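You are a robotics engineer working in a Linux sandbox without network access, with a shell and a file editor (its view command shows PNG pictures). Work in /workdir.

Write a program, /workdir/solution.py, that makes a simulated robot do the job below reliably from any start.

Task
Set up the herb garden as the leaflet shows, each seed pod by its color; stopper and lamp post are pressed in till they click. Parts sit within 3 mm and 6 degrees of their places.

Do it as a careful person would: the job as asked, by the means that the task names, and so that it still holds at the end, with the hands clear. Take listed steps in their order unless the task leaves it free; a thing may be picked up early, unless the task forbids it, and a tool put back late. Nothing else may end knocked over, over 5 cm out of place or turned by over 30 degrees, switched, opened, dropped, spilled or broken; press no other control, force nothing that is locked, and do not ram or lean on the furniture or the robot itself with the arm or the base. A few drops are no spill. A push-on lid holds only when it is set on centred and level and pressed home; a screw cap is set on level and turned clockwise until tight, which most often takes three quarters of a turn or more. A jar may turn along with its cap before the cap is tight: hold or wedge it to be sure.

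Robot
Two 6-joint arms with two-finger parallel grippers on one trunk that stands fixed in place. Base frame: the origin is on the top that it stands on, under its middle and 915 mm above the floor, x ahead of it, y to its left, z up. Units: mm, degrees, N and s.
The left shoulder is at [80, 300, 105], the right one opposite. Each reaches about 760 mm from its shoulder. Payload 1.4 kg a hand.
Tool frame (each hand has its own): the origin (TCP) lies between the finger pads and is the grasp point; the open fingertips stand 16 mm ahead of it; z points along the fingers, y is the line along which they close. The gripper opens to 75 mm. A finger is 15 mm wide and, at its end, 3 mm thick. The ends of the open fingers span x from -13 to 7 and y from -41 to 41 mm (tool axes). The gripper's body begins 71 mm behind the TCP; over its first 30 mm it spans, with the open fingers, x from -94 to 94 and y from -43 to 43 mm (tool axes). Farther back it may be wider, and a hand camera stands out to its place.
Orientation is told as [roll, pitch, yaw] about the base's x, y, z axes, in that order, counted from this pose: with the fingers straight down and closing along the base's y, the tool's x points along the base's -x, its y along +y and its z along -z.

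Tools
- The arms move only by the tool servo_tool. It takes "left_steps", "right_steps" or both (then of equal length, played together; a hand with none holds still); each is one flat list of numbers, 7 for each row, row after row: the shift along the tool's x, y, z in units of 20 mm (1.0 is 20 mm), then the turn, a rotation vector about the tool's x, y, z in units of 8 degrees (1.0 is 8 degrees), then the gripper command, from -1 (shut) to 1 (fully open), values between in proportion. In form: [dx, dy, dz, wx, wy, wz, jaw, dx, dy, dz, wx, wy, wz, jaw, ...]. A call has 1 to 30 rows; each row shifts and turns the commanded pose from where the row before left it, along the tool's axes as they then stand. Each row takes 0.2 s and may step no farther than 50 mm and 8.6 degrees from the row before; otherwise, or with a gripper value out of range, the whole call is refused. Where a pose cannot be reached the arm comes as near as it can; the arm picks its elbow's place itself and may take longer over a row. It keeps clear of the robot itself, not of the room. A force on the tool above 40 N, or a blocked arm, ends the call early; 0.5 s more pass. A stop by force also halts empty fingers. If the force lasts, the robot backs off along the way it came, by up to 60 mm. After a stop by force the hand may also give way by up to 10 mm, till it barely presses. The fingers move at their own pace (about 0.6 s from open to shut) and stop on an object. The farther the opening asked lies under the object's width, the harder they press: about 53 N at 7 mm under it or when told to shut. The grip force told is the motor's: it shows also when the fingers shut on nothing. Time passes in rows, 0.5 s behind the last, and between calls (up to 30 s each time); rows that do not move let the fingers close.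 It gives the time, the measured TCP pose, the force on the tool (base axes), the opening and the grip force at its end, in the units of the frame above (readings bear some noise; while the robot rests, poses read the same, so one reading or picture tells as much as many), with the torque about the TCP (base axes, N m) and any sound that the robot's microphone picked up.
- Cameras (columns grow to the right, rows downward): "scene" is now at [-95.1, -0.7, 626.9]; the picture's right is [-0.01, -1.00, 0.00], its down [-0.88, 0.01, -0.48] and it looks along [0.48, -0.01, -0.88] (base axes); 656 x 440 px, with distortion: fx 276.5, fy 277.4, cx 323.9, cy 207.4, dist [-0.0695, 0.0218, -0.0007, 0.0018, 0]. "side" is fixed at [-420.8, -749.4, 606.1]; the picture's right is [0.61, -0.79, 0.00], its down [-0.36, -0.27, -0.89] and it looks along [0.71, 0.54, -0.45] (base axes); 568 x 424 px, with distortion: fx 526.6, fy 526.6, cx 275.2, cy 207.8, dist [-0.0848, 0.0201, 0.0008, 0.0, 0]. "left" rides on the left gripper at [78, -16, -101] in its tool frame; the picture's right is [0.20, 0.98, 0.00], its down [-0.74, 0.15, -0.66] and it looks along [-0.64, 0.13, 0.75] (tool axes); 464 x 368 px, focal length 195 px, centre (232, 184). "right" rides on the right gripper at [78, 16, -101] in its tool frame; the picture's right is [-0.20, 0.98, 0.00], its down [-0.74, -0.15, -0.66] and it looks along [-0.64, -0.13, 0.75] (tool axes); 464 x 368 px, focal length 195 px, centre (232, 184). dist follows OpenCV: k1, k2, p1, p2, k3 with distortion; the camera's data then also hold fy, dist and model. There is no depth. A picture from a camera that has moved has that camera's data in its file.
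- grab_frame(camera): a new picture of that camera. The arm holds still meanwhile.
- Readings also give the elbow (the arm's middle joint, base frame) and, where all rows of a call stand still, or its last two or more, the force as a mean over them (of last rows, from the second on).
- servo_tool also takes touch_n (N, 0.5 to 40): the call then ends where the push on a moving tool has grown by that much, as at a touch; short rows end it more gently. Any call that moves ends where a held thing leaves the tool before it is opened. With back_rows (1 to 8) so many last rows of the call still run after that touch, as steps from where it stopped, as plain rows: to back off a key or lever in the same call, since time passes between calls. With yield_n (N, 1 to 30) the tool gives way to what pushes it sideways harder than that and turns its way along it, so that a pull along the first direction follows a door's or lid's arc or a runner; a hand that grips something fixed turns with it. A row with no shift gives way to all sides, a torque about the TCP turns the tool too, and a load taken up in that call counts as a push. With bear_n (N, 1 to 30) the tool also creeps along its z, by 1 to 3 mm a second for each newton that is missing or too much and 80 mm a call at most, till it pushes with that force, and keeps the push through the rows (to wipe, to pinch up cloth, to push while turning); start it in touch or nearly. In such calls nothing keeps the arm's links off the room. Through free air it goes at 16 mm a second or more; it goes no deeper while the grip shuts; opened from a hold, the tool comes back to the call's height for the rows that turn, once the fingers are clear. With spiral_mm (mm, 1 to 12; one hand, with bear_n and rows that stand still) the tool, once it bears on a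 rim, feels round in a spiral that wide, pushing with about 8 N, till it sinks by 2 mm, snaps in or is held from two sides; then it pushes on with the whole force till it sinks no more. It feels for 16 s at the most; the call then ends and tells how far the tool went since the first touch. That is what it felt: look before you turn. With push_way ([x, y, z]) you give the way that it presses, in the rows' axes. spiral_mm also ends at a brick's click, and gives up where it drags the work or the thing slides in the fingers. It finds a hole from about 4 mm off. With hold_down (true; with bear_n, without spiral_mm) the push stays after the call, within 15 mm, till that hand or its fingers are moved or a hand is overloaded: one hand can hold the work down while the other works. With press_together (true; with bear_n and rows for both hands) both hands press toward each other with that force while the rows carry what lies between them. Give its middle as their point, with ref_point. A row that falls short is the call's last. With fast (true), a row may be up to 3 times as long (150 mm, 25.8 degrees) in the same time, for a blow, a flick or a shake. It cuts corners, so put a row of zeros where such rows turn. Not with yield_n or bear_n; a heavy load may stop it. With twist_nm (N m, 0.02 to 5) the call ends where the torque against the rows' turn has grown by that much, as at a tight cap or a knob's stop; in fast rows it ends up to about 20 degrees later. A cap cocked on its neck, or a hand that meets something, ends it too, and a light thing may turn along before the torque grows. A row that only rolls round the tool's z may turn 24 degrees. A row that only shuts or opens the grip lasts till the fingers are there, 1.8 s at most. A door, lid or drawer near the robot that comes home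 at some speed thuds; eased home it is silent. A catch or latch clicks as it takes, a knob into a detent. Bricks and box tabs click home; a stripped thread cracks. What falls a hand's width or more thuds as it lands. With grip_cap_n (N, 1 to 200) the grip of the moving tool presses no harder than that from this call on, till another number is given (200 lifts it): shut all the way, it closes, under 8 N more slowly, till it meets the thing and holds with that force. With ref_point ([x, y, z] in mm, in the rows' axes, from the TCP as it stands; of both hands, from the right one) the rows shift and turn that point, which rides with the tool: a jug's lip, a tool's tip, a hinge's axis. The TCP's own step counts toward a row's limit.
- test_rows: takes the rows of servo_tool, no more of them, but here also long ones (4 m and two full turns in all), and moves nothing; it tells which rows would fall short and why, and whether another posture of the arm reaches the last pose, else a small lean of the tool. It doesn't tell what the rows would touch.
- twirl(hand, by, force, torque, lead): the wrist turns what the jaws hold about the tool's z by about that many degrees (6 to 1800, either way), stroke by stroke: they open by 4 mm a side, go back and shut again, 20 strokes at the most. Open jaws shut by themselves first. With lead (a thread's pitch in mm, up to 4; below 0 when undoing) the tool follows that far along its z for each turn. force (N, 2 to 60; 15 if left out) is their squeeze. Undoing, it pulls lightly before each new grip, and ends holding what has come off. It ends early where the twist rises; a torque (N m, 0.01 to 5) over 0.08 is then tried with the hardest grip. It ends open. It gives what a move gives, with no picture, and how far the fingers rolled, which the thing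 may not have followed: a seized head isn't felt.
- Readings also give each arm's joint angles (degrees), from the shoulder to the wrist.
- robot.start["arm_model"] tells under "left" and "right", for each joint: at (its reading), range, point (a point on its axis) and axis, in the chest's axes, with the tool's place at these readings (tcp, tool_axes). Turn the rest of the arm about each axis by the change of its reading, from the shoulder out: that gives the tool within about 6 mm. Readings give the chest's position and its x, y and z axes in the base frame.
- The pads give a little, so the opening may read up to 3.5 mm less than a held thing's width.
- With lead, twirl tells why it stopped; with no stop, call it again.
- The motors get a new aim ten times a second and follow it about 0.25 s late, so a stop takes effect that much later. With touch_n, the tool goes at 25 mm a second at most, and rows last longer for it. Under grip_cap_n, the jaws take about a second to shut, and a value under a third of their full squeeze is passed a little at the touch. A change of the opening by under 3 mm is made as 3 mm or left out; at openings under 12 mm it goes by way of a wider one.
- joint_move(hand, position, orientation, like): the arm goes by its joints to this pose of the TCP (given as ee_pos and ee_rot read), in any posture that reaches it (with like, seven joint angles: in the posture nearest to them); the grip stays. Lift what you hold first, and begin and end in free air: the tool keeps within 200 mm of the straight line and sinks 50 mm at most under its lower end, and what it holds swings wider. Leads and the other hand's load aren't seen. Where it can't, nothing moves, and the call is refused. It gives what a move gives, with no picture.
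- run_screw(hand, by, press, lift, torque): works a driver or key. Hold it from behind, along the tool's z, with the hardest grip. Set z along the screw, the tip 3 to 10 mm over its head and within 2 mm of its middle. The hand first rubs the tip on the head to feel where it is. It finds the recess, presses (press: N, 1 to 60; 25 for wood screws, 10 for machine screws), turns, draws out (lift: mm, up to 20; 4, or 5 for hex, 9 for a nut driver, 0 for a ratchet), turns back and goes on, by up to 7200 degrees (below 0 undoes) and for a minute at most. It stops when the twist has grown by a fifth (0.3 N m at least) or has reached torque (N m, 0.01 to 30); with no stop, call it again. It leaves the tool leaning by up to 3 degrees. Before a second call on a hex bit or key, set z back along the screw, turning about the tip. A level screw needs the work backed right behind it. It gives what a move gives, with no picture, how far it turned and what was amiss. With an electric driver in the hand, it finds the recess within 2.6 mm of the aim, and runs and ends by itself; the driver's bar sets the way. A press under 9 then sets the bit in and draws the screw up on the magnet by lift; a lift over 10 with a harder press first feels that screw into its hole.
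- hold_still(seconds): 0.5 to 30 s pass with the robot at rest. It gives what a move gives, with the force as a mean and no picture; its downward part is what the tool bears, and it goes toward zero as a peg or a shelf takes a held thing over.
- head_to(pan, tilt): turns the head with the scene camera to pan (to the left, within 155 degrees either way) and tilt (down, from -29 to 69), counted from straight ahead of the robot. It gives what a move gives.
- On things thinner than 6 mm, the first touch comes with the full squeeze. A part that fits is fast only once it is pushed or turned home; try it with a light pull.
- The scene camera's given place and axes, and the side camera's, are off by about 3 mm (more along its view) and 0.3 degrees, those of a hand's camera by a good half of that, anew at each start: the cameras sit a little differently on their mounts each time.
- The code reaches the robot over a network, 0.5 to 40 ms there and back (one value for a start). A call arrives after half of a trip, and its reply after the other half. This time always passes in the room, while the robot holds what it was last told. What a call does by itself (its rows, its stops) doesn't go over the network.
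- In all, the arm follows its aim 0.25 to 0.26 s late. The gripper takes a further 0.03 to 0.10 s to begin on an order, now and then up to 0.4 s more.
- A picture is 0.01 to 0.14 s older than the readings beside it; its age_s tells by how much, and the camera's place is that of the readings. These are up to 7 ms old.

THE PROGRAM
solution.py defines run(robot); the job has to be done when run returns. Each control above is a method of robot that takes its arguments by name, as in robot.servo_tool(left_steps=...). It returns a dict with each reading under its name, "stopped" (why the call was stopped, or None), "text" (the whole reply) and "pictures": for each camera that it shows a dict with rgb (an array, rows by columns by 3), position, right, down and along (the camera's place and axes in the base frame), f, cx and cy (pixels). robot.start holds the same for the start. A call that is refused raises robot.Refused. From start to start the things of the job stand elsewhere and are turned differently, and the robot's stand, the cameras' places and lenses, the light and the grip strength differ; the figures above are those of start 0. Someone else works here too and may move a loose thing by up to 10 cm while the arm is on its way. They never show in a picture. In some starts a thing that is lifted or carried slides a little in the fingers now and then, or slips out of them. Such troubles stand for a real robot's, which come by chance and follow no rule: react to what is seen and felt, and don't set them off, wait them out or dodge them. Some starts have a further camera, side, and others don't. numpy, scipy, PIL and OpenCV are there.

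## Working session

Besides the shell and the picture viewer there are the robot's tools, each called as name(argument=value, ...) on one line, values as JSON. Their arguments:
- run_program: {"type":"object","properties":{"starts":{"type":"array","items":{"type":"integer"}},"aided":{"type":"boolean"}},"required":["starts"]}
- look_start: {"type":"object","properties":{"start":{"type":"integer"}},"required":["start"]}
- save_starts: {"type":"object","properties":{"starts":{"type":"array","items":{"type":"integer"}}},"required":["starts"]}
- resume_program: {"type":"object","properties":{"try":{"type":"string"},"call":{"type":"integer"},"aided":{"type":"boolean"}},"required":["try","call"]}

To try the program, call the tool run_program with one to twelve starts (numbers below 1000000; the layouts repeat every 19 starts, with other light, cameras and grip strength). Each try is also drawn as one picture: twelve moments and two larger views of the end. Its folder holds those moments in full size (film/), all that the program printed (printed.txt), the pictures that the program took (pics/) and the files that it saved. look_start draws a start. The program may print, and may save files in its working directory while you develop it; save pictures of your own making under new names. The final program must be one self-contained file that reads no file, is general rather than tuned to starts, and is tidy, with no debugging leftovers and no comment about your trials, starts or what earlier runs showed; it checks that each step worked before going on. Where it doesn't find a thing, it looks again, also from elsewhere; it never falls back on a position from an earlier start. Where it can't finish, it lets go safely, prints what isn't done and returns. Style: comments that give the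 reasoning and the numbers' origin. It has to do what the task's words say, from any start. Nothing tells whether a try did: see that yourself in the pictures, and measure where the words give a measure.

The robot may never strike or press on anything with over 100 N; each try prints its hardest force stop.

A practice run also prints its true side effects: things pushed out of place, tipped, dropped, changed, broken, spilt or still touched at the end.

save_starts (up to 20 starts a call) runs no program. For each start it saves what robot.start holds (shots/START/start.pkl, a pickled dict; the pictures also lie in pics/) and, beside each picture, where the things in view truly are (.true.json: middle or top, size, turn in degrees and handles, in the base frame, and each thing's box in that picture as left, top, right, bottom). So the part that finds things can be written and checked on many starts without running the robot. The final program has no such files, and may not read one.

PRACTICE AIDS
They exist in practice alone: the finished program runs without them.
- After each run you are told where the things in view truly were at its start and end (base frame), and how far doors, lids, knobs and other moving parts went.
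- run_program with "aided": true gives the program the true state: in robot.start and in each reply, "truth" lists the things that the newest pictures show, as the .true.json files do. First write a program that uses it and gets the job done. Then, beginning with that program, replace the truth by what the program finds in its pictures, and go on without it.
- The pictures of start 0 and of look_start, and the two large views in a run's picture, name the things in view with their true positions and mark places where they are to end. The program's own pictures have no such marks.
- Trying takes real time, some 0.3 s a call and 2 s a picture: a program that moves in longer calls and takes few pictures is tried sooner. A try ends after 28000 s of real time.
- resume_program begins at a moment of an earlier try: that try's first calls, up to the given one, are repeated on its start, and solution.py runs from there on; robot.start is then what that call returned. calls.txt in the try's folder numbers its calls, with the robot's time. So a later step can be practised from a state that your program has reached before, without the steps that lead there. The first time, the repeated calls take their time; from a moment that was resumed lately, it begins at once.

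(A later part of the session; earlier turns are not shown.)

```bash
cd /workdir; cat src/d_world.py
```

```text
# ----------------------------------------------------------------- the world

def spreads(shift, height, tilt, yaw):
    return np.array([shift, shift, height, tilt, tilt, yaw], float)


SWAY = spreads(1.6, 1.6, .4, .4)  # the part of a hand's error that changes with the posture
SHOVE = spreads(8, 0, 0, 5)  # the tank slides at 2 or 3 N, so a part that meets it may push it so far


class Node:
    """A frame whose pose within its parent is estimated: a thing, a hand or a camera."""

    def __init__(self, name, slot, parent, local):
        self.name, self.slot, self.parent, self.local = name, slot, parent, local
        self.blocks = SHAPES.get(name, [])
        self.round = name.split()[-1] in ('pod', 'dome', 'stopper', 'dipstick')
        self.located = False
        self.home = None  # where it stood loose before it was lifted
        self.slack = None  # spreads and axes of a shift that may have happened unseen
        self.basis = np.eye(6)  # turns the node's six unknowns into a step of its pose

    def shift(self, step):
        self.local = self.local @ nudge(step)

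    @property
    def pose(self):
        return self.local if self.parent is None else self.parent.pose @ self.local

    @property
    def place(self):
        return self.pose[:3, 3]

    @property
    def lineage(self):
        return [self] + (self.parent.lineage if self.parent else [])

    @property
    def radius(self):
        return max(length(block.rim).max() for block in self.blocks)


class Joints(Node):
    """An arm's tool frame. Its six unknowns are the errors of the joints' readings."""

    def __init__(self, name, slot, parent, local):
        super().__init__(name, slot, parent, local)
        self.arm, self.errors, self.read = None, np.zeros(6), local

    def shift(self, step):
        self.errors = self.errors + step
        self.local, jacobian, _ = self.arm.forward(self.arm.joints + self.errors)
        self.basis = np.kron(np.eye(2), self.local[:3, :3].T) @ jacobian


class Estimate:
    """A Kalman filter over a tree of frames. Its state is a small step of each."""

    def __init__(self):
        self.nodes, self.covariance = [], np.zeros((0, 0))

    def add(self, name, parent=None, local=np.eye(4), spread=np.zeros(6), kind=Node):
        count = len(self.covariance)
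        self.nodes.append(kind(name, slice(count, count + 6), parent, local))
        self.covariance = np.pad(self.covariance, (0, 6))
        self.loosen(self.nodes[-1], spread)
        return self.nodes[-1]

    def loosen(self, node, spread, axes=np.eye(4)):
        """Admits that a node may have moved, along axes given in its own frame."""
        step = adjoint(axes) * spread
        self.covariance[node.slot, node.slot] += step @ step.T

    def fade(self, node, share):
        """Keeps only a share of what is known of a node's step from its parent."""
        node.local = nudge(share * six(node.local))
        self.covariance[node.slot] *= share
        self.covariance[:, node.slot] *= share

    def put(self, node, parent, local, spread):
        """Forgets a node's pose and begins anew."""
        self.fade(node, 0)
        node.parent, node.local, node.located = parent, local, True
        self.loosen(node, spread)

    def save(self):
        return self.covariance.copy(), [dict(vars(node)) for node in self.nodes]

    def restore(self, saved):
        self.covariance = saved[0].copy()
        for node, state in zip(self.nodes, saved[1]):
            vars(node).update(state)

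    def relative(self, node, other):
        """How the state moves a node against another, in the node's own axes."""
        rows, back = np.zeros((6, len(self.covariance))), inv(node.pose)
        for sign, chain in ((1, node.lineage), (-1, other.lineage if other else [])):
            for link in chain:
                rows[:, link.slot] += sign * adjoint(back @ link.pose) @ link.basis
        return rows

    def doubt(self, node, other):
        """The standard deviations of a node's pose against another."""
        rows = self.relative(node, other)
        return np.sqrt(np.diag(rows @ self.covariance @ rows.T).clip(0))

    def attach(self, node, parent):
        """From now on a node rides with another."""
        change = np.eye(len(self.covariance))
        change[node.slot] = self.relative(node, parent)
        self.covariance = change @ self.covariance @ change.T
        node.parent, node.local = parent, inv(parent.pose) @ node.pose if parent else node.pose

    def update(self, rows, noise, information, evidence):
        """Takes in evidence on rows @ state + noise, given in information form."""
        prior = rows @ self.covariance @ rows.T + noise
        gain = self.covariance @ rows.T @ inv(np.eye(len(rows)) + information @ prior)
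        step = gain @ evidence
        self.covariance -= gain @ information @ rows @ self.covariance
        self.covariance = (self.covariance + self.covariance.T) / 2
        for node in self.nodes:
            node.shift(step[node.slot])

    def constrain(self, node, other, mark, other_mark, spread):
        """Takes in that a frame marked on a node meets one marked on another, along its own axes."""
        information = np.diag(1 / np.square(spread))
        offset = six(inv(node.pose @ mark) @ other.pose @ other_mark)
        self.update(adjoint(inv(mark)) @ self.relative(node, other), np.zeros((6, 6)), information, information @ offset)


class World(Estimate):
    """Where the things, hands and cameras are, as far as the pictures have shown."""

    def __init__(self, start, arms):
        super().__init__()
        self.arms, self.random = arms, np.random.default_rng(0)
        self.told, self.cameras, self.hands, self.counter = {}, {}, {}, {}
        self.told['scene'] = self.add('told')
        # The cameras' errors are the ones that the robot's description gives.
        self.cameras['scene'] = self.add('camera', self.told['scene'], spread=spreads(2.5, 4, .3, .3))
        self.mounts = {}
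        for side, arm in arms.items():
            self.hands[side] = self.add('hand', self.add_joints(arm), spread=SWAY)
            self.mounts[side] = inv(arm.read) @ View(start['pictures'][side]).told
            self.cameras[side] = self.add('camera', self.hands[side], self.mounts[side], spreads(1.4, 2.2, .2, .2))
        self.things = [self.add(name) for name in [*SHAPES, *['dome'] * 4]]

    def add_joints(self, arm):
        """Adds an arm with its lasting errors, whose kinds and sizes were fitted to many pictures.

        It stands tipped back and sags at the shoulder. Each joint reads off by a constant,
        and a shift of the whole arm makes up for that where the TCP is straight ahead.
        """
        foot = frame(arm.pivots[0])
        stand = self.add('stand', None, foot @ frame(turn=(0, -1, 0)) @ inv(foot))
        joints = self.told[arm.side] = self.add('joints', stand, arm.pose, kind=Joints)
        joints.arm = arm
        joints.shift(np.array([0, .85, .15, 0, 0, 0]))
        ahead = hand_pose((400, arm.pivots[0, 1], 110), 0, 0)
        errors = np.zeros((len(self.covariance), 6))
        errors[joints.slot] = np.diag([.6, .3, .4, 2.8, 2, 3.2])
        errors[stand.slot][:3] = -arm.forward(arm.solve(ahead)[0])[1][:3] @ errors[joints.slot]
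        self.covariance += errors @ errors.T
        self.loosen(stand, spreads(2.5, 2, .35, .1), frame(ahead[:3, 3]))
        return joints

    def __getitem__(self, name):
        return next(thing for thing in self.things if thing.name == name)

    @property
    def known(self):
        return [thing for thing in self.things if thing.located]

    def riders(self, thing):
        """A thing and all that has been put into it."""
        return [other for other in self.known if thing in other.lineage]

    def follow_arms(self):
        """Takes over the arms' readings. A hand's error drifts as the arm travels."""
        for side, arm in self.arms.items():
            way = six(inv(self.told[side].read) @ arm.pose)
            self.told[side].read = arm.pose
            self.told[side].shift(0)
            share = np.exp(-(length(way[:3]) + 4 * length(way[3:])) / 400)
            self.fade(self.hands[side], share)
            self.loosen(self.hands[side], SWAY * np.sqrt(1 - share ** 2))

    def joints_for(self, side, poses):
        """The joint angles to be read when a hand truly has these poses, and the misses."""
        arm, told = self.arms[side], self.told[side]
        true, miss = arm.solve(inv(told.parent.pose) @ poses @ inv(self.hands[side].local), spare=-3)
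        read, further = arm.solve(arm.forward(true - told.errors)[0])
        return read, miss + further

    def hand_at(self, side, joints):
        """Where a hand truly is at these joint angles."""
        told = self.told[side]
        return told.parent.pose @ self.arms[side].forward(joints + told.errors)[0] @ self.hands[side].local

    def open(self, camera, picture):
        """Makes a view of a picture, and notes where its camera was."""
        view = View(picture)
        view.camera, view.name = self.cameras[camera], camera
        if camera == 'scene':
            self.told[camera].local = view.told
            self.loosen(view.camera, spreads(.2, .2, .03, .03))
        else:
            self.arms[camera].settle(view.told @ inv(self.mounts[camera]))
        self.follow_arms()
        bare = np.mgrid[0:450:15, -600:600:15, :1].reshape(3, -1).T.astype(float)
        for thing in self.known:
            bare = bare[thing.blocks[0].distance(at(inv(thing.pose), bare)) > 15]
        bare = at(inv(view.camera.pose), bare)
        bare = bare[in_sight(view, self.screens(view), bare)]
        if len(bare) > 60 or camera not in self.counter:
            self.counter[camera] = np.median(view.image[view.lookup(view.pixels(bare))], 0)
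        view.counter = self.counter[camera]
        return view

    def robot_hulls(self, side, joints=None):
        """Corners of the convex pieces of an arm, as it stands or at these joint angles."""
        arm = self.arms[side]
        joints = arm.joints if joints is None else joints
        hand, pivots = self.hand_at(side, joints), arm.forward(joints)[2]
        ball = unit(np.array([way for way in itertools.product((-1., 0, 1), repeat=3) if any(way)]))
        links = [np.vstack([pivots[a] + radius * ball, pivots[b] + radius * ball])
                 for a, b, radius in ((0, 2, 55), (2, 3, 45), (3, 5, 45))]
        return [at(hand, hull) for hull in hand_hulls(arm.width, side)] + links

    def screens(self, view, apart=None):
        """What may hide things in a view, as planes in the camera's frame."""
        eye, found = view.camera.pose, []
        for side in self.arms:
            for hull in self.robot_hulls(side):
                planes = ConvexHull(at(inv(eye), hull)).equations * (1, 1, 1, -1)
                planes[:, 3] += 2  # the hull's own edge must not be taken for a thing's
                if (planes[:, 3] < 0).any():  # else the camera is inside it
                    found.append((planes, 0))
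        for thing in self.known:
            pose = inv(eye) @ thing.pose
            for block in thing.blocks:
                if block.solid and thing is not apart:
                    normals = block.planes[:, :3] @ pose[:3, :3].T
                    found.append((np.c_[normals, block.planes[:, 3] + normals @ pose[:3, 3]], 1.5 + 2 * block.bevel))
        return found

    def outline(self, view, thing):
        return Outline(view, thing.blocks, inv(view.camera.pose) @ thing.pose, self.screens(view, thing))

    def observe(self, view):
        """Fits all things in a view: first the well known ones together, then the others singly."""
        tank = self['tank']
        loose = [thing for thing in self.known if thing.slack or self.doubt(thing, tank)[:2].max() > 3]
        settled = [thing for thing in self.known if thing not in loose]
        slacks = [(self.hands[view.name], 3 * SWAY, np.eye(4))] if view.name in self.hands else []
        self.weigh(view, settled, slacks + [(tank, SHOVE, np.eye(4))] * (tank in settled))
        for thing in sorted(loose, key=lambda thing: -thing.radius):
            self.weigh(view, [thing], [(thing, *thing.slack)] if thing.slack else [])

    def weigh(self, view, things, slacks):
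        """Fits things, and lets a node be farther off than thought if they then fit clearly better."""
        before = self.save()
        self.align(view, things)
        for node, spread, axes in slacks:
            score, fits, best = view.score(*things), dict(view.fits), self.save()
            if node in fits or not node.blocks:
                self.restore(before)
                self.loosen(node, spread, axes)
                if self.align(view, things) and view.score(*things) > score + .06:
                    note('      weigh', node.name, '%.2f -> %.2f' % (score, view.score(*things)))
                    continue
                self.restore(best)
                view.fits = fits

    def align(self, view, things, again=True):
        """Fits the outlines of things to a view's edges, learns from it and tells whether they fit."""
        outlines = {thing: self.outline(view, thing) for thing in things}
        outlines = {thing: line for thing, line in outlines.items() if line.weights.sum() > max(5, line.whole / 10)}
        if not outlines:
            return False
        poses = [inv(view.camera.pose) @ thing.pose for thing in outlines]
        lines = list(outlines.values())
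        # Each thing has seven unknowns: a step of its pose, and how far its edges seem
        # to lie outside it, as blur and glare make them do. A fit is never perfect, so
        # each view adds an error of its own, of about a tenth of a pixel.
        rows = np.vstack([np.pad(self.relative(thing, view.camera), ((0, 1), (0, 0))) for thing in outlines])
        noise = np.diag(np.concatenate([[*[.08 + .1 * pose[2, 3] / view.focal[0]] * 3, .1, .1, .1, .25]
                                        for pose in poses]) ** 2)
        prior = rows @ self.covariance @ rows.T + noise
        steps = self.guess(view, lines, prior)
        moved = max(length(line.motion @ step[:6]).mean() for line, step in zip(lines, steps))
        for width in (1.8, 1.2, .8):
            information, evidence = np.zeros_like(prior), np.zeros_like(steps)
            matches = []
            for line, pose, step in zip(lines, poses, steps):
                line.place(pose @ nudge(step[:6]))
                slope = np.c_[(line.normals[:, None] @ line.motion)[:, 0], np.ones(len(line.points))]
                places, strengths = view.crossings(line, round(2 * width) + 1)
                matches.append((slope, places + (slope[:, :6] @ step[:6])[:, None], strengths))
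            for _ in range(4):
                for i, (line, (slope, places, strengths)) in enumerate(zip(lines, matches)):
                    misses = places - (slope @ steps[i])[:, None]
                    pull = strengths / (1 + (misses / width) ** 2) ** 2
                    best = np.arange(len(pull)), pull.argmax(1)
                    weights = line.weights * pull[best]
                    # An edge is placed to 0.3 pixels, but a long one no better than 40 points.
                    weights *= min(1, 40 / max(weights.sum(), 1)) / .3 ** 2
                    information[7 * i:7 * i + 7, 7 * i:7 * i + 7] = slope.T @ (weights[:, None] * slope)
                    evidence[i] = slope.T @ (weights * places[best])
                steps = (prior @ np.linalg.solve(np.eye(len(prior)) + information @ prior, evidence.ravel())).reshape(-1, 7)
        fits = {thing: (np.average(view.edginess(line, line.pixels, 1), weights=line.weights), line.weights.sum())
                for thing, line in outlines.items()}
        view.fits.update(fits)
        if not view.confirms(*things):
            return False  # any few that seem to fit do so by chance
        trusted = np.repeat([score > FAINT for score, _ in fits.values()], 7)
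        covariance = self.covariance.copy()
        self.update(rows, noise, information * trusted, evidence.ravel() * trusted)
        if again and moved > 3:
            # What hides what has changed with so long a step: fit once more from here.
            self.covariance = covariance
            return self.align(view, things, again=False)
        return True

    def guess(self, view, lines, prior):
        """The steps that put outlines roughly on their edges, found by trying many."""
        sizes, ways = np.linalg.eigh(prior)
        root = ways * np.sqrt(sizes.clip(0))
        stride = 1 + sum(len(line.points) for line in lines) // 400
        motions = [line.motion @ root[7 * i:7 * i + 6] for i, line in enumerate(lines)]
        # Only the few ways that shift pixels noticeably need to be tried.
        flow = np.concatenate(motions).reshape(-1, len(root))
        shifts, ways = np.linalg.eigh(flow.T @ flow / len(flow) * 2)
        ways = ways[:, shifts > .4 ** 2][:, -6:]
        if not ways.size:
            return np.zeros((len(lines), 7))
        reach = np.sqrt(shifts[-ways.shape[1]:])
        tries = self.random.normal(size=(int(np.clip(150 * np.prod(reach.clip(1)), 150, 2500)), len(reach))) * 1.3
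        tries[0] = 0
        for blur in (3, 2, 1, 1):
            if blur == 1 or reach[-1] > blur:
                score = -(tries ** 2).sum(1) / 2
                total = sum(line.weights.sum() for line in lines)
                for line, motion in zip(lines, motions):
                    pixels = line.pixels + np.moveaxis(motion @ ways @ tries.T, -1, 0)
                    score += view.likeness(line, pixels, blur) @ line.weights * min(1, 30 / total)
                best = tries[np.argsort(-score)[:8]]
                jitter = self.random.normal(size=(30, *best.shape)) * np.minimum(.6 * blur / reach, .5)
                tries = np.vstack([best, *(best + jitter)])
        return (root @ ways @ best[0]).reshape(-1, 7)

    def support(self, places):
        """The height at which a loose thing stands at each of these places."""
        heights = np.zeros(len(places))
        for name, height in (('mat', TRAY_TOP), ('board', TRAY_TOP)):
            tray = self[name]
            if tray.located:
                heights[tray.blocks[0].distance(at(inv(tray.pose), np.c_[places[:, :2], 3 + 0 * heights])) < 0] = height
        return heights

    def search(self, view, thing, centre, reach):
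        """The likeliest upright pose of a thing within reach of a place, and its score."""
        back = inv(view.camera.pose)
        blocks = thing.blocks + [block.moved(at(inv(thing.pose), rider.place))
                                 for rider in self.riders(thing) if rider is not thing for block in rider.blocks]
        yaw, swing = (yaw_of(thing.pose), 40) if thing.located else (0, 90)
        scale = length(at(back, centre)) / view.focal[0]  # mm a pixel
        coarse = int(np.clip(thing.radius / scale / 10, 1, 5))
        step = 1.6 * coarse * scale
        turn = 0 if thing.round else min(np.degrees(step / thing.radius), 12)
        grid = np.arange(-reach, reach, step)
        tries = np.array(list(itertools.product(grid, grid, np.arange(-swing, swing, turn) if turn else [0])))
        tries = tries[length(tries[:, :2]) < reach] + (*centre[:2], yaw)
        jitter = np.array([step, step, turn]) / 2
        others = [other for other in self.known if thing not in other.lineage and other.name not in BESIDE
                  and other.parent not in self.hands.values()]
        for blur in (coarse, (coarse + 1) // 2, 1, 1):
            feet = np.c_[tries[:, :2], self.support(tries) * (thing.name not in ('mat', 'board'))]
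            keep = (feet[:, 0] > 100) & (feet[:, 0] < BACK + 20) & view.shows(at(back, feet))
            for other in others:
                keep &= other.blocks[0].distance(at(inv(other.pose), feet) * (1, 1, 0) + (0, 0, other.blocks[0].top)) > 6
            tries, feet = tries[keep], feet[keep]
            if not len(tries):
                return None, 0
            # An outline changes slowly with the pose, so tries that lie near share one.
            scores = np.zeros(len(tries))
            _, groups = np.unique(np.round(tries / (.25 * scale * view.focal[0], .25 * scale * view.focal[0], 20)), axis=0, return_inverse=True)
            for group in range(groups.max() + 1):
                chosen = np.flatnonzero(groups == group)
                middle = back @ flat(*feet[chosen].mean(0), tries[chosen, 2].mean())
                line = Outline(view, blocks, middle)
                line.keep(slice(None, None, 1 + len(line.points) // (60 if blur > 1 else 150)))
                line.place(middle)
                spin = np.exp(1j * np.radians(tries[chosen, 2:])) * (line.points[:, 0] + 1j * line.points[:, 1])
                points = at(back, np.stack(np.broadcast_arrays(spin.real, spin.imag, line.points[:, 2]), -1) + feet[chosen, None])
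                scores[chosen] = view.likeness(line, view.pixels(points), blur) * view.shows(points) @ line.weights / line.weights.sum()
            order = np.argsort(-scores)[:25]
            found = flat(*feet[order[0]], tries[order[0], 2]), scores[order[0]]
            tries = np.vstack([tries[order], *(tries[order] + self.random.normal(size=(25, len(order), 3)) * jitter)])
            jitter = jitter / 2
        return found


FAINT, CLEAR = .25, .35
BESIDE = ('mat', 'board')
```

```bash
cd /workdir; cat src/e_arm.py src/f_gardener.py; cat dev/hook.py dev/x8.py dev/lk.py dev/t50.py
```

```text
# ---------------------------------------------------------------------- arms

class Trouble(Exception):
    """Something did not work out."""


class Arm:
    """One arm's kinematics and motions, in terms of the angles that it reads.

    Each joint is a spring that drags its link against dry friction, so a link stays
    put while its command is within a band round it. The figures were measured by
    pressing on the counter and by watching small steps with the hand's camera.
    """

    JOINTS = [0, 1, 3, 4, 5, 6]  # the third of the seven told joints does not exist
    STIFFNESS = np.radians([80, 80, 80, 10, 10, 10])  # N m a degree
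    BACKLASH = np.array([.15, 0, 0, 0, .1, .1])  # gravity takes it out of the three others

    def __init__(self, robot, side):
        self.robot, self.side = robot, side
        model = robot.start['arm_model'][side]
        chest = from_axes(robot.start['chest position'], robot.start['chest axes'])
        self.zero = np.array(model['at'])[self.JOINTS]
        self.limits = np.array(model['range'])[self.JOINTS].T
        self.limits[0, 2] = 33  # with a straighter elbow the wrist no longer follows its command
        self.axes = unit(np.array(model['axis'])[self.JOINTS]) @ chest[:3, :3].T
        self.pivots = at(chest, np.array(model['point'])[self.JOINTS])
        self.tool = chest @ from_axes(model['tcp'], model['tool_axes'])
        self.twists = np.zeros((6, 4, 4))
        for twist, axis, pivot in zip(self.twists, self.axes, self.pivots):
            twist[:3] = np.c_[skew(axis), np.cross(pivot, axis)]
        self.joints, self.clicked, self.partner = self.zero, False, None
        self.holding = 0  # the width of what the fingers hold
        self.take(robot.start)
        self.aim = self.read  # the commanded pose, which the rows step on from
        self.astray = False  # after a stop, it is only surely known once synced in free air
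        self.jaw, self.push = 1., np.zeros(6)
        # The friction bands' middles and half widths are kept up to date as it moves.
        self.middle, self.band = np.zeros(6), np.array([.35, 1, .8, .7, .65, .55])

    def take(self, reply):
        """Notes the readings of a reply."""
        turn = Rotation.from_euler('xyz', reply[self.side + '_ee_rot'], degrees=True)
        self.settle(frame(reply[self.side + '_ee_pos'], turn.as_rotvec(degrees=True)) @ HAND_DOWN)
        self.width = reply[self.side + '_width']
        self.clicked |= 'snap' in reply['text'] or 'click' in reply['text']
        self.force = np.array(reply.get(self.side + '_mean force', reply[self.side + '_contact_force']))

    def settle(self, read):
        """Notes the read pose. The motors' angles follow from it finer than they are told."""
        motors = self.solve(read, spare=None)[0]
        self.joints = np.clip(self.joints, motors - self.BACKLASH, motors + self.BACKLASH)
        self.read, self.pose = read, self.forward(self.joints)[0]

    def forward(self, joints):
        """Tool poses, Jacobians and pivots for one set or a stack of joint angles."""
        angle = np.radians(joints - self.zero)[..., None, None]
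        turns = np.eye(4) + np.sin(angle) * self.twists + (1 - np.cos(angle)) * (self.twists @ self.twists)
        links = np.stack(list(itertools.accumulate(np.moveaxis(turns, -3, 0), np.matmul)), -3)
        pose = links[..., 5, :, :] @ self.tool
        axes = (links[..., :3, :3] @ self.axes[..., None])[..., 0]
        pivots = (links[..., :3, :3] @ self.pivots[..., None])[..., 0] + links[..., :3, 3]
        shifts = np.radians(np.cross(axes, pose[..., None, :3, 3] - pivots))
        return pose, np.swapaxes(np.concatenate([shifts, axes], -1), -1, -2), pivots

    def solve(self, poses, spare=2.5):
        """Joint angles for one pose or a stack, and by how much they miss (mm + degrees).

        Each joint keeps spare degrees from its limit, where the place is kept and the
        orientation gives way. Without spare, the posture next to the present one is meant.
        """
        goals = poses.reshape(-1, 4, 4)
        joints = np.tile(self.joints, (len(goals), 1))
        if spare is not None:
            # Start from the elbow-up posture that is turned toward the goal.
            wrists = at(goals, at(inv(self.tool), self.pivots[5])) - self.pivots[0]
            bearing = np.degrees(np.arctan2(wrists[:, 1], wrists[:, 0]))
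            heading = np.degrees(np.arctan2(-goals[:, 0, 1], goals[:, 1, 1]))
            joints[:] = [0, 15, 70, 55, 90, 0]
            joints[:, 0] = bearing * self.axes[0, 2]
            joints[:, 5] = np.clip(wrap(bearing - heading), -100, 100) * (self.axes[5] @ self.tool[:3, 2])
        low, high = (-360, 360) if spare is None else self.limits + [[spare], [-spare]]
        weight = np.array([1, 1, 1, .5, .5, .5])
        for _ in range(40):
            pose, jacobian, _ = self.forward(joints)
            error = six(goals @ inv(pose))
            error[:, :3] = goals[:, :3, 3] - pose[:, :3, 3]
            step = np.zeros_like(joints)
            for _ in range(2):
                free = ~((joints <= low) & (step < 0) | (joints >= high) & (step > 0))
                rows = jacobian * weight[:, None] * free[:, None]
                normal = rows.swapaxes(1, 2) @ rows + 1e-3 * np.eye(6)
                step = np.linalg.solve(normal, rows.swapaxes(1, 2) @ (error * weight)[..., None])[..., 0]
            joints = np.clip(joints + step * 15 / np.maximum(abs(step).max(1), 15)[:, None], low, high)
            if abs(step).max() < .003:
                break
        miss = length(error[:, :3]) + length(error[:, 3:])
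        return joints.reshape(poses.shape[:-2] + (6,)), miss.reshape(poses.shape[:-2])

    def sweep(self, start, end):
        """Joint angles from one posture to another, easing in and out."""
        way = self.forward(np.linspace(start, end, 9))[0]
        steps = six(inv(way[:-1]) @ way[1:])
        count = int(max(length(steps[:, :3]).sum() / 25, length(steps[:, 3:]).sum() / 4.5)) + 2
        share = (1 - np.cos(np.linspace(0, np.pi, count + 1)[1:, None])) / 2
        return start + share * (end - start)

    def follow(self, path, push=None):
        """Moves through joint angles, leading each joint by its friction.

        A joint that is not to move is commanded to the middle of its band, where the
        command's jitter cannot shift it. With push, the springs are wound up as well.
        """
        way, anchor, idle, orders = np.zeros(6), self.joints, np.full(6, np.inf), []
        # The shoulder's friction grows with its load; its band is kept for a reach of 350 mm.
        loads = np.ones((len(path), 6))
        loads[:, 1] = length(self.forward(path)[0][:, :2, 3] - self.pivots[0, :2]).clip(200) / 350
        for joints, load in zip(path, loads):
            moved = abs(joints - anchor) > .1
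            way, anchor = np.where(moved, np.sign(joints - anchor), way), np.where(moved, joints, anchor)
            idle = np.where(moved, 0, idle + 1)
            orders.append(joints + self.middle + way * self.band * load)
        if push is not None:
            orders = orders + np.linspace(self.push, push + np.zeros(6), len(path) + 1)[1:]
        self.push = np.zeros(6) + (0 if push is None else push)
        self.joints = path[-1] - way  # so that the links end trailing their motors
        arrived = self.command(self.forward(np.array(orders))[0])
        if push is None and arrived and abs(path[-1] - self.joints).max() < 3:
            short = np.clip(path[-1] - self.joints, -.6, .6) * (idle < 4)
            self.middle = np.clip(self.middle + .25 * short, -2, 2)
            self.band = np.clip(self.band + .3 * way * short, .2, 2)
        return arrived

    def wind_up(self, point, force):
        """How far the commands must lead the joints for a force at a point of the tool."""
        pose, jacobian, _ = self.forward(self.joints)
        wrench = np.r_[np.degrees(force), np.cross(pose[:3, :3] @ point, force)] / 1000
        return jacobian.T @ wrench / self.STIFFNESS

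    def command(self, poses, **options):
        """Sends the commanded pose through these poses. Returns whether nothing stopped it."""
        rows, aim = [], self.aim
        for pose in [*poses, poses[-1], poses[-1]]:  # two still rows let the arm come to rest
            # A row may step 50 mm and 8.6 degrees at most.
            way = six(inv(aim) @ pose)
            for left in range(int(max(length(way[:3]) / 48, length(way[3:]) / 8.3)) + 1, 0, -1):
                step = np.round(six(inv(aim) @ pose) / left, 6)
                aim = aim @ nudge(step)
                rows.append([*step[:3] / 20, *step[3:] / 8, self.jaw])
        for first in range(0, len(rows), 30):
            steps = np.ravel(rows[first:first + 30]).tolist()
            reply = self.robot.servo_tool(**{self.side + '_steps': steps}, **options)
            self.take(reply)
            self.aim, stopped = aim, reply['stopped'] or 'out of reach' in reply['text']
            if stopped:  # a stop resets the commands of both arms
                self.partner.sync()
                self.sync()
                self.astray = True
                break
        if self.holding and self.width < self.holding - 5:
            self.holding = 0
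            raise Trouble('it slipped out of the fingers')
        return not stopped

    def sync(self):
        """Sets the commanded pose to the read one, where it is not known."""
        self.aim, self.astray, self.middle, self.push = self.read, False, np.zeros(6), np.zeros(6)
        turn = Rotation.from_matrix((self.aim @ HAND_DOWN)[:3, :3]).as_euler('xyz', degrees=True)
        try:
            self.take(self.robot.joint_move(hand=self.side, position=self.aim[:3, 3].tolist(), orientation=turn.tolist()))
        except self.robot.Refused as refusal:
            print('The', self.side, 'arm goes on from where it is:', refusal)

    def grip(self, opening, **options):
        """Moves the fingers toward an opening in mm, with the arm relaxed."""
        relaxed = self.forward(self.joints + self.middle)[0]
        self.push = np.zeros(6)
        self.command([relaxed])
        self.set_jaw(opening)
        self.holding = 0
        self.command([relaxed], **options)

    def set_jaw(self, opening):
        """The opening that the fingers take up during the next motion."""
        self.jaw = float(np.clip(opening / 37.5 - 1, -1, 1))


# ------------------------------------------------------- seeing and moving


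def edge_points(corners, spacing=9):
    """Points along the edges of a convex hull."""
    pairs = {tuple(sorted(pair)) for face in ConvexHull(corners).simplices for pair in itertools.combinations(face, 2)}
    return np.vstack([np.linspace(corners[a], corners[b], int(length(corners[a] - corners[b]) / spacing) + 2)
                      for a, b in sorted(pairs)])


class Gardener:
    """The robot's eyes and hands, in terms of where things truly are."""

    def __init__(self, robot):
        self.robot = robot
        self.arms = {side: Arm(robot, side) for side in SIGN}
        for side, arm in self.arms.items():
            arm.partner = self.arms[OTHER[side]]
        self.world = World(robot.start, self.arms)
        self.done = set()  # the steps

    def look(self, camera):
        """Takes a picture and learns from it."""
        view = self.world.open(camera, self.robot.grab_frame(camera=camera)['pictures'][camera])
        self.world.observe(view)
        return view

    def face(self, point):
        """Turns the head toward a point."""
        way = point - self.world.cameras['scene'].place * UP
        self.robot.head_to(pan=float(np.clip(np.degrees(np.arctan2(way[1], way[0] + 150)), -60, 60)), tilt=52)

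    def spot(self, view, thing, centre, reach):
        """Searches a view for a thing that stands loose. Returns whether it is found."""
        world, before = self.world, self.world.save()
        pose, score = world.search(view, thing, np.array(centre, float), reach)
        note('   spot', thing.name, '%.2f' % score, six(pose) if pose is not None else None)
        if score > CLEAR:
            if thing.round:  # its turn does not show, but it is laid out square to its tray
                pose = flat(*pose[:3, 3], yaw_of(world['board' if pose[1, 3] < 0 else 'mat'].pose))
            world.put(thing, None, pose, spreads(4, .3, .1, 0 if thing.round else 4))
            if world.align(view, world.riders(thing)):
                return True
        world.restore(before)
        return False

    def survey(self):
        """Finds what can be seen from above, with the arms out of the way."""
        world = self.world
        for side, arm in self.arms.items():
            arm.sync()
            self.park(side)
        for side, tray in (('left', world['mat']), ('right', world['board'])):
            for pan in (24, 36, 12, 48):
                self.robot.head_to(pan=pan * SIGN[side], tilt=52)
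                view = self.look('scene')
                if not world['tank'].located:
                    self.spot(view, world['tank'], (300, 0, 0), 300)
                if self.spot(view, tray, (300, 380 * SIGN[side], 0), 300):
                    break
            else:
                raise Trouble('the %s cannot be found' % tray.name)
            names = [step.part for step in STEPS if step.side == side]
            for thing in sorted(world.things, key=lambda thing: -thing.radius):
                if thing.name in STANDS and thing.name in names:
                    world.put(thing, tray, flat(*STANDS[thing.name], TRAY_TOP), spreads(.5, .3, .5, 0 if thing.round else 1))
                elif thing.name in names:
                    self.spot(view, thing, tray.place, 220)
        if not world['tank'].located:
            next(self.sightings('left', world['tank'], np.array([300., 0, 0])))

    def sightings(self, side, thing, near):
        """Looks for a thing from one place after another, pausing whenever it seems found."""
        tank = thing.name == 'tank'
        for camera, reach in self.lookouts(side, near, tank):
            thing.located = thing.located and tank  # the arms go on avoiding the tank's old place
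            view = self.look(camera)
            if self.spot(view, thing, near, 150 if thing.located else reach):
                for twin in self.world.things:
                    if twin.name == thing.name and not twin.located:
                        self.spot(view, twin, near, reach)
                yield
        raise Trouble('the %s cannot be found' % thing.name)

    def lookouts(self, side, near, large):
        """Brings one camera after another to bear on a place. Gives each, and how far round to search."""
        self.face(near)
        yield 'scene' if large else side, 130
        for arm in SIGN if large else [side]:
            self.park(arm)
        yield 'scene', 250
        side = OTHER[side] if self.held(side) else side
        for shift in ((0, 0, 0), (0, 90, 0), (0, -90, 0), (-90, 0, 0), (90, 0, 0)):
            self.watch(side, near * (1, 1, 0) + shift, 250, 60)
            yield side, 250

    def hand(self, side):
        self.world.follow_arms()
        return self.world.hands[side].pose

    def held(self, side):
        return [thing for thing in self.world.known if thing.parent is self.world.hands[side]]

    def body(self, side, opening):
        """Points all over a hand and what it holds, in the tool frame."""
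        points = [edge_points(hull) for hull in hand_hulls(opening, side)]
        for thing in self.held(side):
            points += [at(thing.local, block.rim[::2] + height * UP) for block in thing.blocks
                       for height in np.linspace(block.bottom, block.top, 2 + int((block.top - block.bottom) / 30))]
        return np.vstack(points)

    def clearance(self, poses, points, apart=(), hulls=()):
        """How far points that ride on each of these poses stay from things and convex hulls."""
        points = at(poses, points)
        room = points[..., 2].min(-1) - TRAY_TOP
        for thing in self.world.known:
            if thing not in apart and thing.parent not in self.world.hands.values():
                local = at(inv(thing.pose), points)
                for block in thing.blocks:
                    if block.solid:
                        room = np.minimum(room, block.distance(local).min(-1))
        for hull in hulls:
            planes = ConvexHull(hull).equations
            room = np.minimum(room, (points @ planes[:, :3].T + planes[:, 3]).max(-1).min(-1) - 15)
        return room

    def line(self, side, start, end, step):
        """Joint angles that take a hand along a straight line, without its start."""
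        way = six(inv(start) @ end)
        count = int(max(length(way[:3]) / step, length(way[3:]) / min(step, 4))) + 1
        return self.world.joints_for(side, np.array([start @ nudge(way * (i + 1) / count) for i in range(count)]))[0]

    def glide(self, side, goals, step, push=None):
        """Moves a hand straight through some poses, by so many mm a row. Returns whether nothing stopped it."""
        poses = [self.hand(side), *goals]
        arrived = self.arms[side].follow(np.vstack([self.line(side, a, b, step) for a, b in zip(poses, poses[1:])]), push)
        note('   glide', six(inv(goals[-1]) @ self.hand(side)), self.arms[side].force)
        return arrived

    def travel(self, side, goal):
        """Takes a hand up, across and down to a pose, as low as is safe."""
        arm, start = self.arms[side], self.hand(side)
        points, hulls, plans = self.body(side, arm.width)[::2], self.world.robot_hulls(OTHER[side]), []
        for height in (0, 120, 150, 180, 220, 260, 300, 340, 380):
            up = self.line(side, start, raised(start, max(height - start[2, 3], 0)), 15)
            above = raised(goal, max(height - goal[2, 3], 0))
            across = arm.sweep(up[-1], self.world.joints_for(side, above)[0])
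            poses = self.world.hand_at(side, across)
            # It stays over the tank's height everywhere, since someone may have moved the tank.
            room = min(self.clearance(poses, points, hulls=hulls).min(), at(poses, points)[..., 2].min() - TANK_TOP)
            plans.append((min(room, 18), -height, np.vstack([up, across, self.line(side, above, goal, 12)])))
            if room > 18:
                break
        room, height, path = max(plans, key=lambda plan: plan[:2])
        arrived = arm.follow(path)
        note('   travel', side, goal[:3, 3], 'room %.0f at %.0f' % (room, -height), six(inv(goal) @ self.hand(side)))
        if arm.astray:
            arm.sync()
        if not arrived:
            raise Trouble('the arm was stopped on its way')

    def strain(self, side, poses):
        """A cost for poses that an arm reaches badly: out of reach, near a joint's limit or near its own foot."""
        arm = self.arms[side]
        joints, miss = self.world.joints_for(side, poses)
        spare = np.minimum(*(abs(joints - limit) for limit in arm.limits)).min(-1)
        # By test_rows, the robot keeps the hand's camera 80 mm from the column under the shoulder.
        read, _, pivots = arm.forward(joints)
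        camera = at(read, self.world.mounts[side][:3, 3]) - pivots[..., 1, :]
        crowding = (88 - np.hypot(length(camera[..., :2]), camera[..., 2].clip(0))).clip(0)
        return miss * 5 + (8 - spare).clip(0) + (joints[..., 5] / 50) ** 2 + crowding ** 2 / 4

    def watch(self, side, point, distance, dip, hulls=()):
        """Brings a hand to where its camera sees a point from about this far, looking down by dip."""
        draw = functools.partial(self.world.random.uniform, size=400)
        out = point - self.arms[side].pivots[0]
        headings = np.degrees(np.arctan2(out[1], out[0])) + draw(-15, 50) * -SIGN[side]
        # The fingers hide what lies over 25 degrees from the tool's z, except to their sides.
        aside = draw(-.5, .5)
        sights = unit(np.c_[-draw(.1, .45) - 2 * (abs(aside) - .3).clip(0) * draw(0, 2), aside, 1 + 0 * aside])
        ranges = distance * draw(1, 2)
        targets = self.world.mounts[side][:3, 3] + sights * ranges[:, None]
        poses = np.array([hand_pose(point, heading, lean) @ frame(-target)
                          for heading, lean, target in zip(headings, draw(10, 55), targets)])
        points = self.body(side, self.arms[side].width)[::3]
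        room = self.clearance(poses, points, hulls=[*hulls, *self.world.robot_hulls(OTHER[side])])
        costs = self.strain(side, poses) + (30 - room).clip(0) + (at(poses, points)[..., 0].max(1) - BACK).clip(0) + ranges / 20
        costs += abs(np.degrees(np.arcsin((at(poses, self.world.mounts[side][:3, 3]) - point)[:, 2] / ranges)) - dip) / 3
        note('   watch cost %.1f room %.0f range %.0f' % (costs.min(), room[costs.argmin()], ranges[costs.argmin()]))
        self.travel(side, poses[costs.argmin()])

    def around(self, side, bearing, radius):
        """A pose high over everything, at a bearing outward from an arm's shoulder."""
        turn = flat(*self.arms[side].pivots[0, :2], yaw=bearing * SIGN[side])
        return turn @ hand_pose((radius, 0, 300), 0, 40)

    def bearing(self, side):
        out = self.hand(side)[:3, 3] - self.arms[side].pivots[0]
        return np.degrees(np.arctan2(out[1], out[0])) * SIGN[side]

    def make_room(self, side):
        """Takes the other hand away from the tank, and brings this one forward if it is parked."""
        other = OTHER[side]
        rest = self.around(other, 0, 230)
        if self.bearing(other) < 60 and length((self.hand(other) - rest)[:3, 3]) > 40:
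            self.travel(other, rest)
        if self.bearing(side) > 90:
            self.travel(side, self.around(side, 60, 260))

    def park(self, side):
        """Swings an arm out to its side, where it hides nothing from the head's camera."""
        arm = self.arms[side]
        if self.bearing(side) < 95:
            self.travel(side, self.around(side, max(self.bearing(side), 0), 300))
        stops = [arm.joints, *arm.solve(np.array([self.around(side, 105, 300), self.around(side, 105, 430)]))[0]]
        arm.follow(np.vstack([arm.sweep(a, b) for a, b in zip(stops, stops[1:])]))


# ---- development hook (not part of the final program)
import io as _io, zlib as _zl, pickle as _pickle, time as _time, os as _os, traceback as _tb
np.set_printoptions(precision=1, suppress=True, linewidth=170)
_out = None
def note(*a):
    print(*a, file=_out, flush=True)
class _Pk(_pickle.Pickler):
    def persistent_id(s, o):
        if o is REC: return 'robot'
        if isinstance(o, type) and o.__name__ in globals() and globals()[o.__name__] is o and o.__module__ == Gardener.__module__: return 'c:' + o.__name__
        if isinstance(o, Node) and 0: return None
        if isinstance(o, Step): return 'p:%d' % STEPS.index(o)
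        if type(o) is list and len(o) and type(o[0]) is Block: return 's:' + next(k for k, v in SHAPES.items() if v is o)
    def reducer_override(s, o):
        if type(o).__module__ == Gardener.__module__ and type(o).__name__ in ('Gardener', 'Arm', 'World', 'Node', 'Joints', 'Thing'):
            return object.__new__, (type(o),), o.__dict__
        return NotImplemented
class _Un(_pickle.Unpickler):
    def persistent_load(s, p): return REC if p == 'robot' else globals()[p[2:]] if p[0] == 'c' else STEPS[int(p[2:])] if p[0] == 'p' else SHAPES[p[2:]]
def checkpoint(g, tag=None):
    n = BASE + REC.n
    try:
        with open('state_%d.pkl' % n, 'wb') as f: _Pk(f).dump(g)
    except Exception as e: note('no checkpoint', e)
    note('## call', n, 't %.0f' % (_time.time() - T0))
    if STOP is not None and len(g.done) >= STOP: raise SystemExit
class _Rec:
    def __init__(s, robot):
        s.r = robot; s.start = robot.start; s.Refused = robot.Refused; s.n = 0; s.truth = None
    def __getattr__(s, name):
        def call(**k):
            s.n += 1
            r = getattr(s.r, name)(**k); s.last = r
            if name == 'grab_frame': s.truth = r.get('truth'); s.tn = s.n
            extra = [l for l in r['text'].split('\n') if not l.startswith(('t:', 'left_', 'right_', 'chest', 'head pan', 'left joints', 'right joints')) and l]
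            if extra and name != 'grab_frame': note('      text:', ' | '.join(extra)[:400])
            return r
        return call
_look = Gardener.look
def _seen(g, camera, *a, **k):
    n = BASE + REC.n + 1; _os.makedirs('lk', exist_ok=True)
    b = _io.BytesIO(); _Pk(b).dump(g)
    v = _look(g, camera, *a, **k)
    p = dict(REC.last['pictures'][camera]); p['rgb'] = cv2.imencode('.jpg', p['rgb'], [cv2.IMWRITE_JPEG_QUALITY, 96, cv2.IMWRITE_JPEG_SAMPLING_FACTOR, cv2.IMWRITE_JPEG_SAMPLING_FACTOR_444])[1]
    px = np.vstack([np.zeros((0, 2))] + [g.world.outline(v, t).pixels for t in g.world.known]).astype(np.float32)
    with open('lk/%d.pkl' % n, 'wb') as f: _pickle.dump((_zl.compress(b.getvalue(), 3), camera, p, REC.truth, px), f)
    REC.view = v
    note('   look %d %s' % (n, camera), ' '.join('%s %.2f' % (t.name.split()[0], s) for t, (s, w) in v.fits.items() if s < .25 and w > 25 or t.parent in g.world.hands.values()), '| all %.2f' % (sum(s * w for s, w in v.fits.values()) / max(1, sum(w for s, w in v.fits.values()))))
    return v
Gardener.look = _seen
_run = run
def run(robot):
    global _out, REC, T0, BASE
    _out = open('out.txt', 'w'); REC = _Rec(robot); T0 = _time.time(); c = _time.process_time(); BASE = 0
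    try:
        if RESUME and robot.start['t'] > 1:
            BASE = int(RESUME.split('_')[-1][:-4]); g = _Un(open(RESUME, 'rb')).load()
            globals().get('FIX', id)(g)
            work(g)
        else: _run(REC)
    except SystemExit: pass
    except Exception: note(_tb.format_exc()); print(_tb.format_exc()[-400:])
    finally: print('calls', REC.n, 'real %.0f cpu %.0f' % (_time.time() - T0, _time.process_time() - c))

def _show(e, tag):
    extra = ''
    if REC.truth and REC.n == REC.tn:
        t = [x for x in REC.truth if e.part.name.split()[-1] in x['name']]
        t = min(t, key=lambda x: length(np.array(x['centre']) - e.part.place), default=None)
        if t: extra = 'TRUE %s z%d t%d y%d' % (t['centre'][:2], t['foot_top_z'][0], t['tilt'], t['yaw'] + 90)
    if tag in ('released', 'UNSEEN'): extra += ' sc%.2f' % REC.view.score(e.part)
    note('  ', tag, e.offset, e.arm.force, extra)
Errand.show = _show

_dangle = Errand.dangle
_R = np.random.default_rng()
_TRIED = set()
def dangle(self):
    if self.step not in _TRIED and _R.random() < .6:
        a, r = _R.uniform(0, 2 * np.pi), _R.uniform(2, 4)
        self.dither = r * np.array([np.cos(a), np.sin(a)])
        note('   provoke', self.dither)
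        self.glide(self.over(self.step.entry + 10), step=3)
        self.look()
        self.show('seen')
        for height in (6, 4, 2.5, 1.5):
            self.glide(self.over(self.step.entry + height), step=1.5)
        self.look()
        self.show('hangs')
        _TRIED.add(self.step)
        return True
    _TRIED.add(self.step)
    return _dangle(self)
Errand.dangle = dangle
# loads today's sources and the dumped looks
import sys,glob,pickle,types,re,numpy as np,cv2
def module():
    src=''.join(open(f).read() for f in sorted(glob.glob('/workdir/src/[a-z]_*.py')))+open('/workdir/dev/hook.py').read()
    m=types.ModuleType('<run_path>'); sys.modules['<run_path>']=m; exec(compile(src,'src','exec'),m.__dict__); m.REC=None; m._out=sys.stdout
    return m
m=module()
def files(run): return sorted(glob.glob('/workdir/runs/%s*/lk/*.pkl'%run),key=lambda f:(f.split('/')[3],int(f.split('/')[-1][:-4])))
def load(f):
    if ':' in f: r,c=f.split(':'); f=glob.glob('/workdir/runs/%s*/lk/%s.pkl'%(r,c))[0]
    with open(f,'rb') as h:
        z,cam,pic,truth,px=pickle.load(h)
    import io,zlib
    g=m._Un(io.BytesIO(zlib.decompress(z))).load(); pic['rgb']=cv2.imdecode(pic['rgb'],1)
    return g,cam,pic,truth
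def overlay(g,v,k=3):
    im=cv2.resize(v.rgb[:,:,::-1],None,fx=k,fy=k,interpolation=cv2.INTER_CUBIC)
    for t in g.world.known:
        for u in g.world.outline(v,t).pixels: cv2.circle(im,tuple(np.round(((u+.5)*k-.5)*16).astype(int)),14,(255,0,255),-1,cv2.LINE_AA,4)
    return im if v.name=='scene' else im[::-1,::-1].copy()
# replays the first look after a dome's release with today's check
from lk import *
np.set_printoptions(precision=1,suppress=True,linewidth=200)
m.note=lambda *a:None
for d in sorted(sum((glob.glob('/workdir/runs/%s*'%r) for r in sys.argv[1:]),[])):
    L=open(d+'/out.txt').read().split('\n'); part=None; out=[]; armed=False
    for i,l in enumerate(L):
        w=l.split()
        if not w: continue
        if w[0]=='==': part,col=w[1],w[2]
        if w[0]=='look': n=w[1]
        if w[0]=='seen': armed=True
        if w[0] in('released','UNSEEN') and part=='dome' and armed:
            armed=False
            g,cam,pic,truth=load(d+'/lk/%s.pkl'%n); W=g.world; pod=W[col+' pod']
            dome=[t for t in W.things if t.name=='dome' and t.parent is pod][0]
            W.put(dome,pod,m.flat(0,0,m.POD_FLOOR),m.spreads(.5,.3,.3,0)); W.loosen(dome,m.spreads(1,1.5,1,0)); dome.slack=m.spreads(3,3,7,0),np.eye(4)
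            v=W.open(cam,pic); W.observe(v); o=m.six(m.inv(pod.pose@m.flat(0,0,m.POD_FLOOR))@dome.pose)
            t=re.search(r'z(\d+) t(\d+)',l); good=t.groups()==('76','0') or t.groups()==('76','1')
            ok=v.confirms(dome) and o[2]<1.75 and m.length(o[:2])<6 and m.length(o[3:])<6
            out.append('.' if ok and good else '\n  %s n%s true z%s t%s est %s sc %.2f\n'%('ACCEPT' if ok else 'reject',n,*t.groups(),o,v.score(dome)))
    print(d.split('/')[-1],''.join(out))
```

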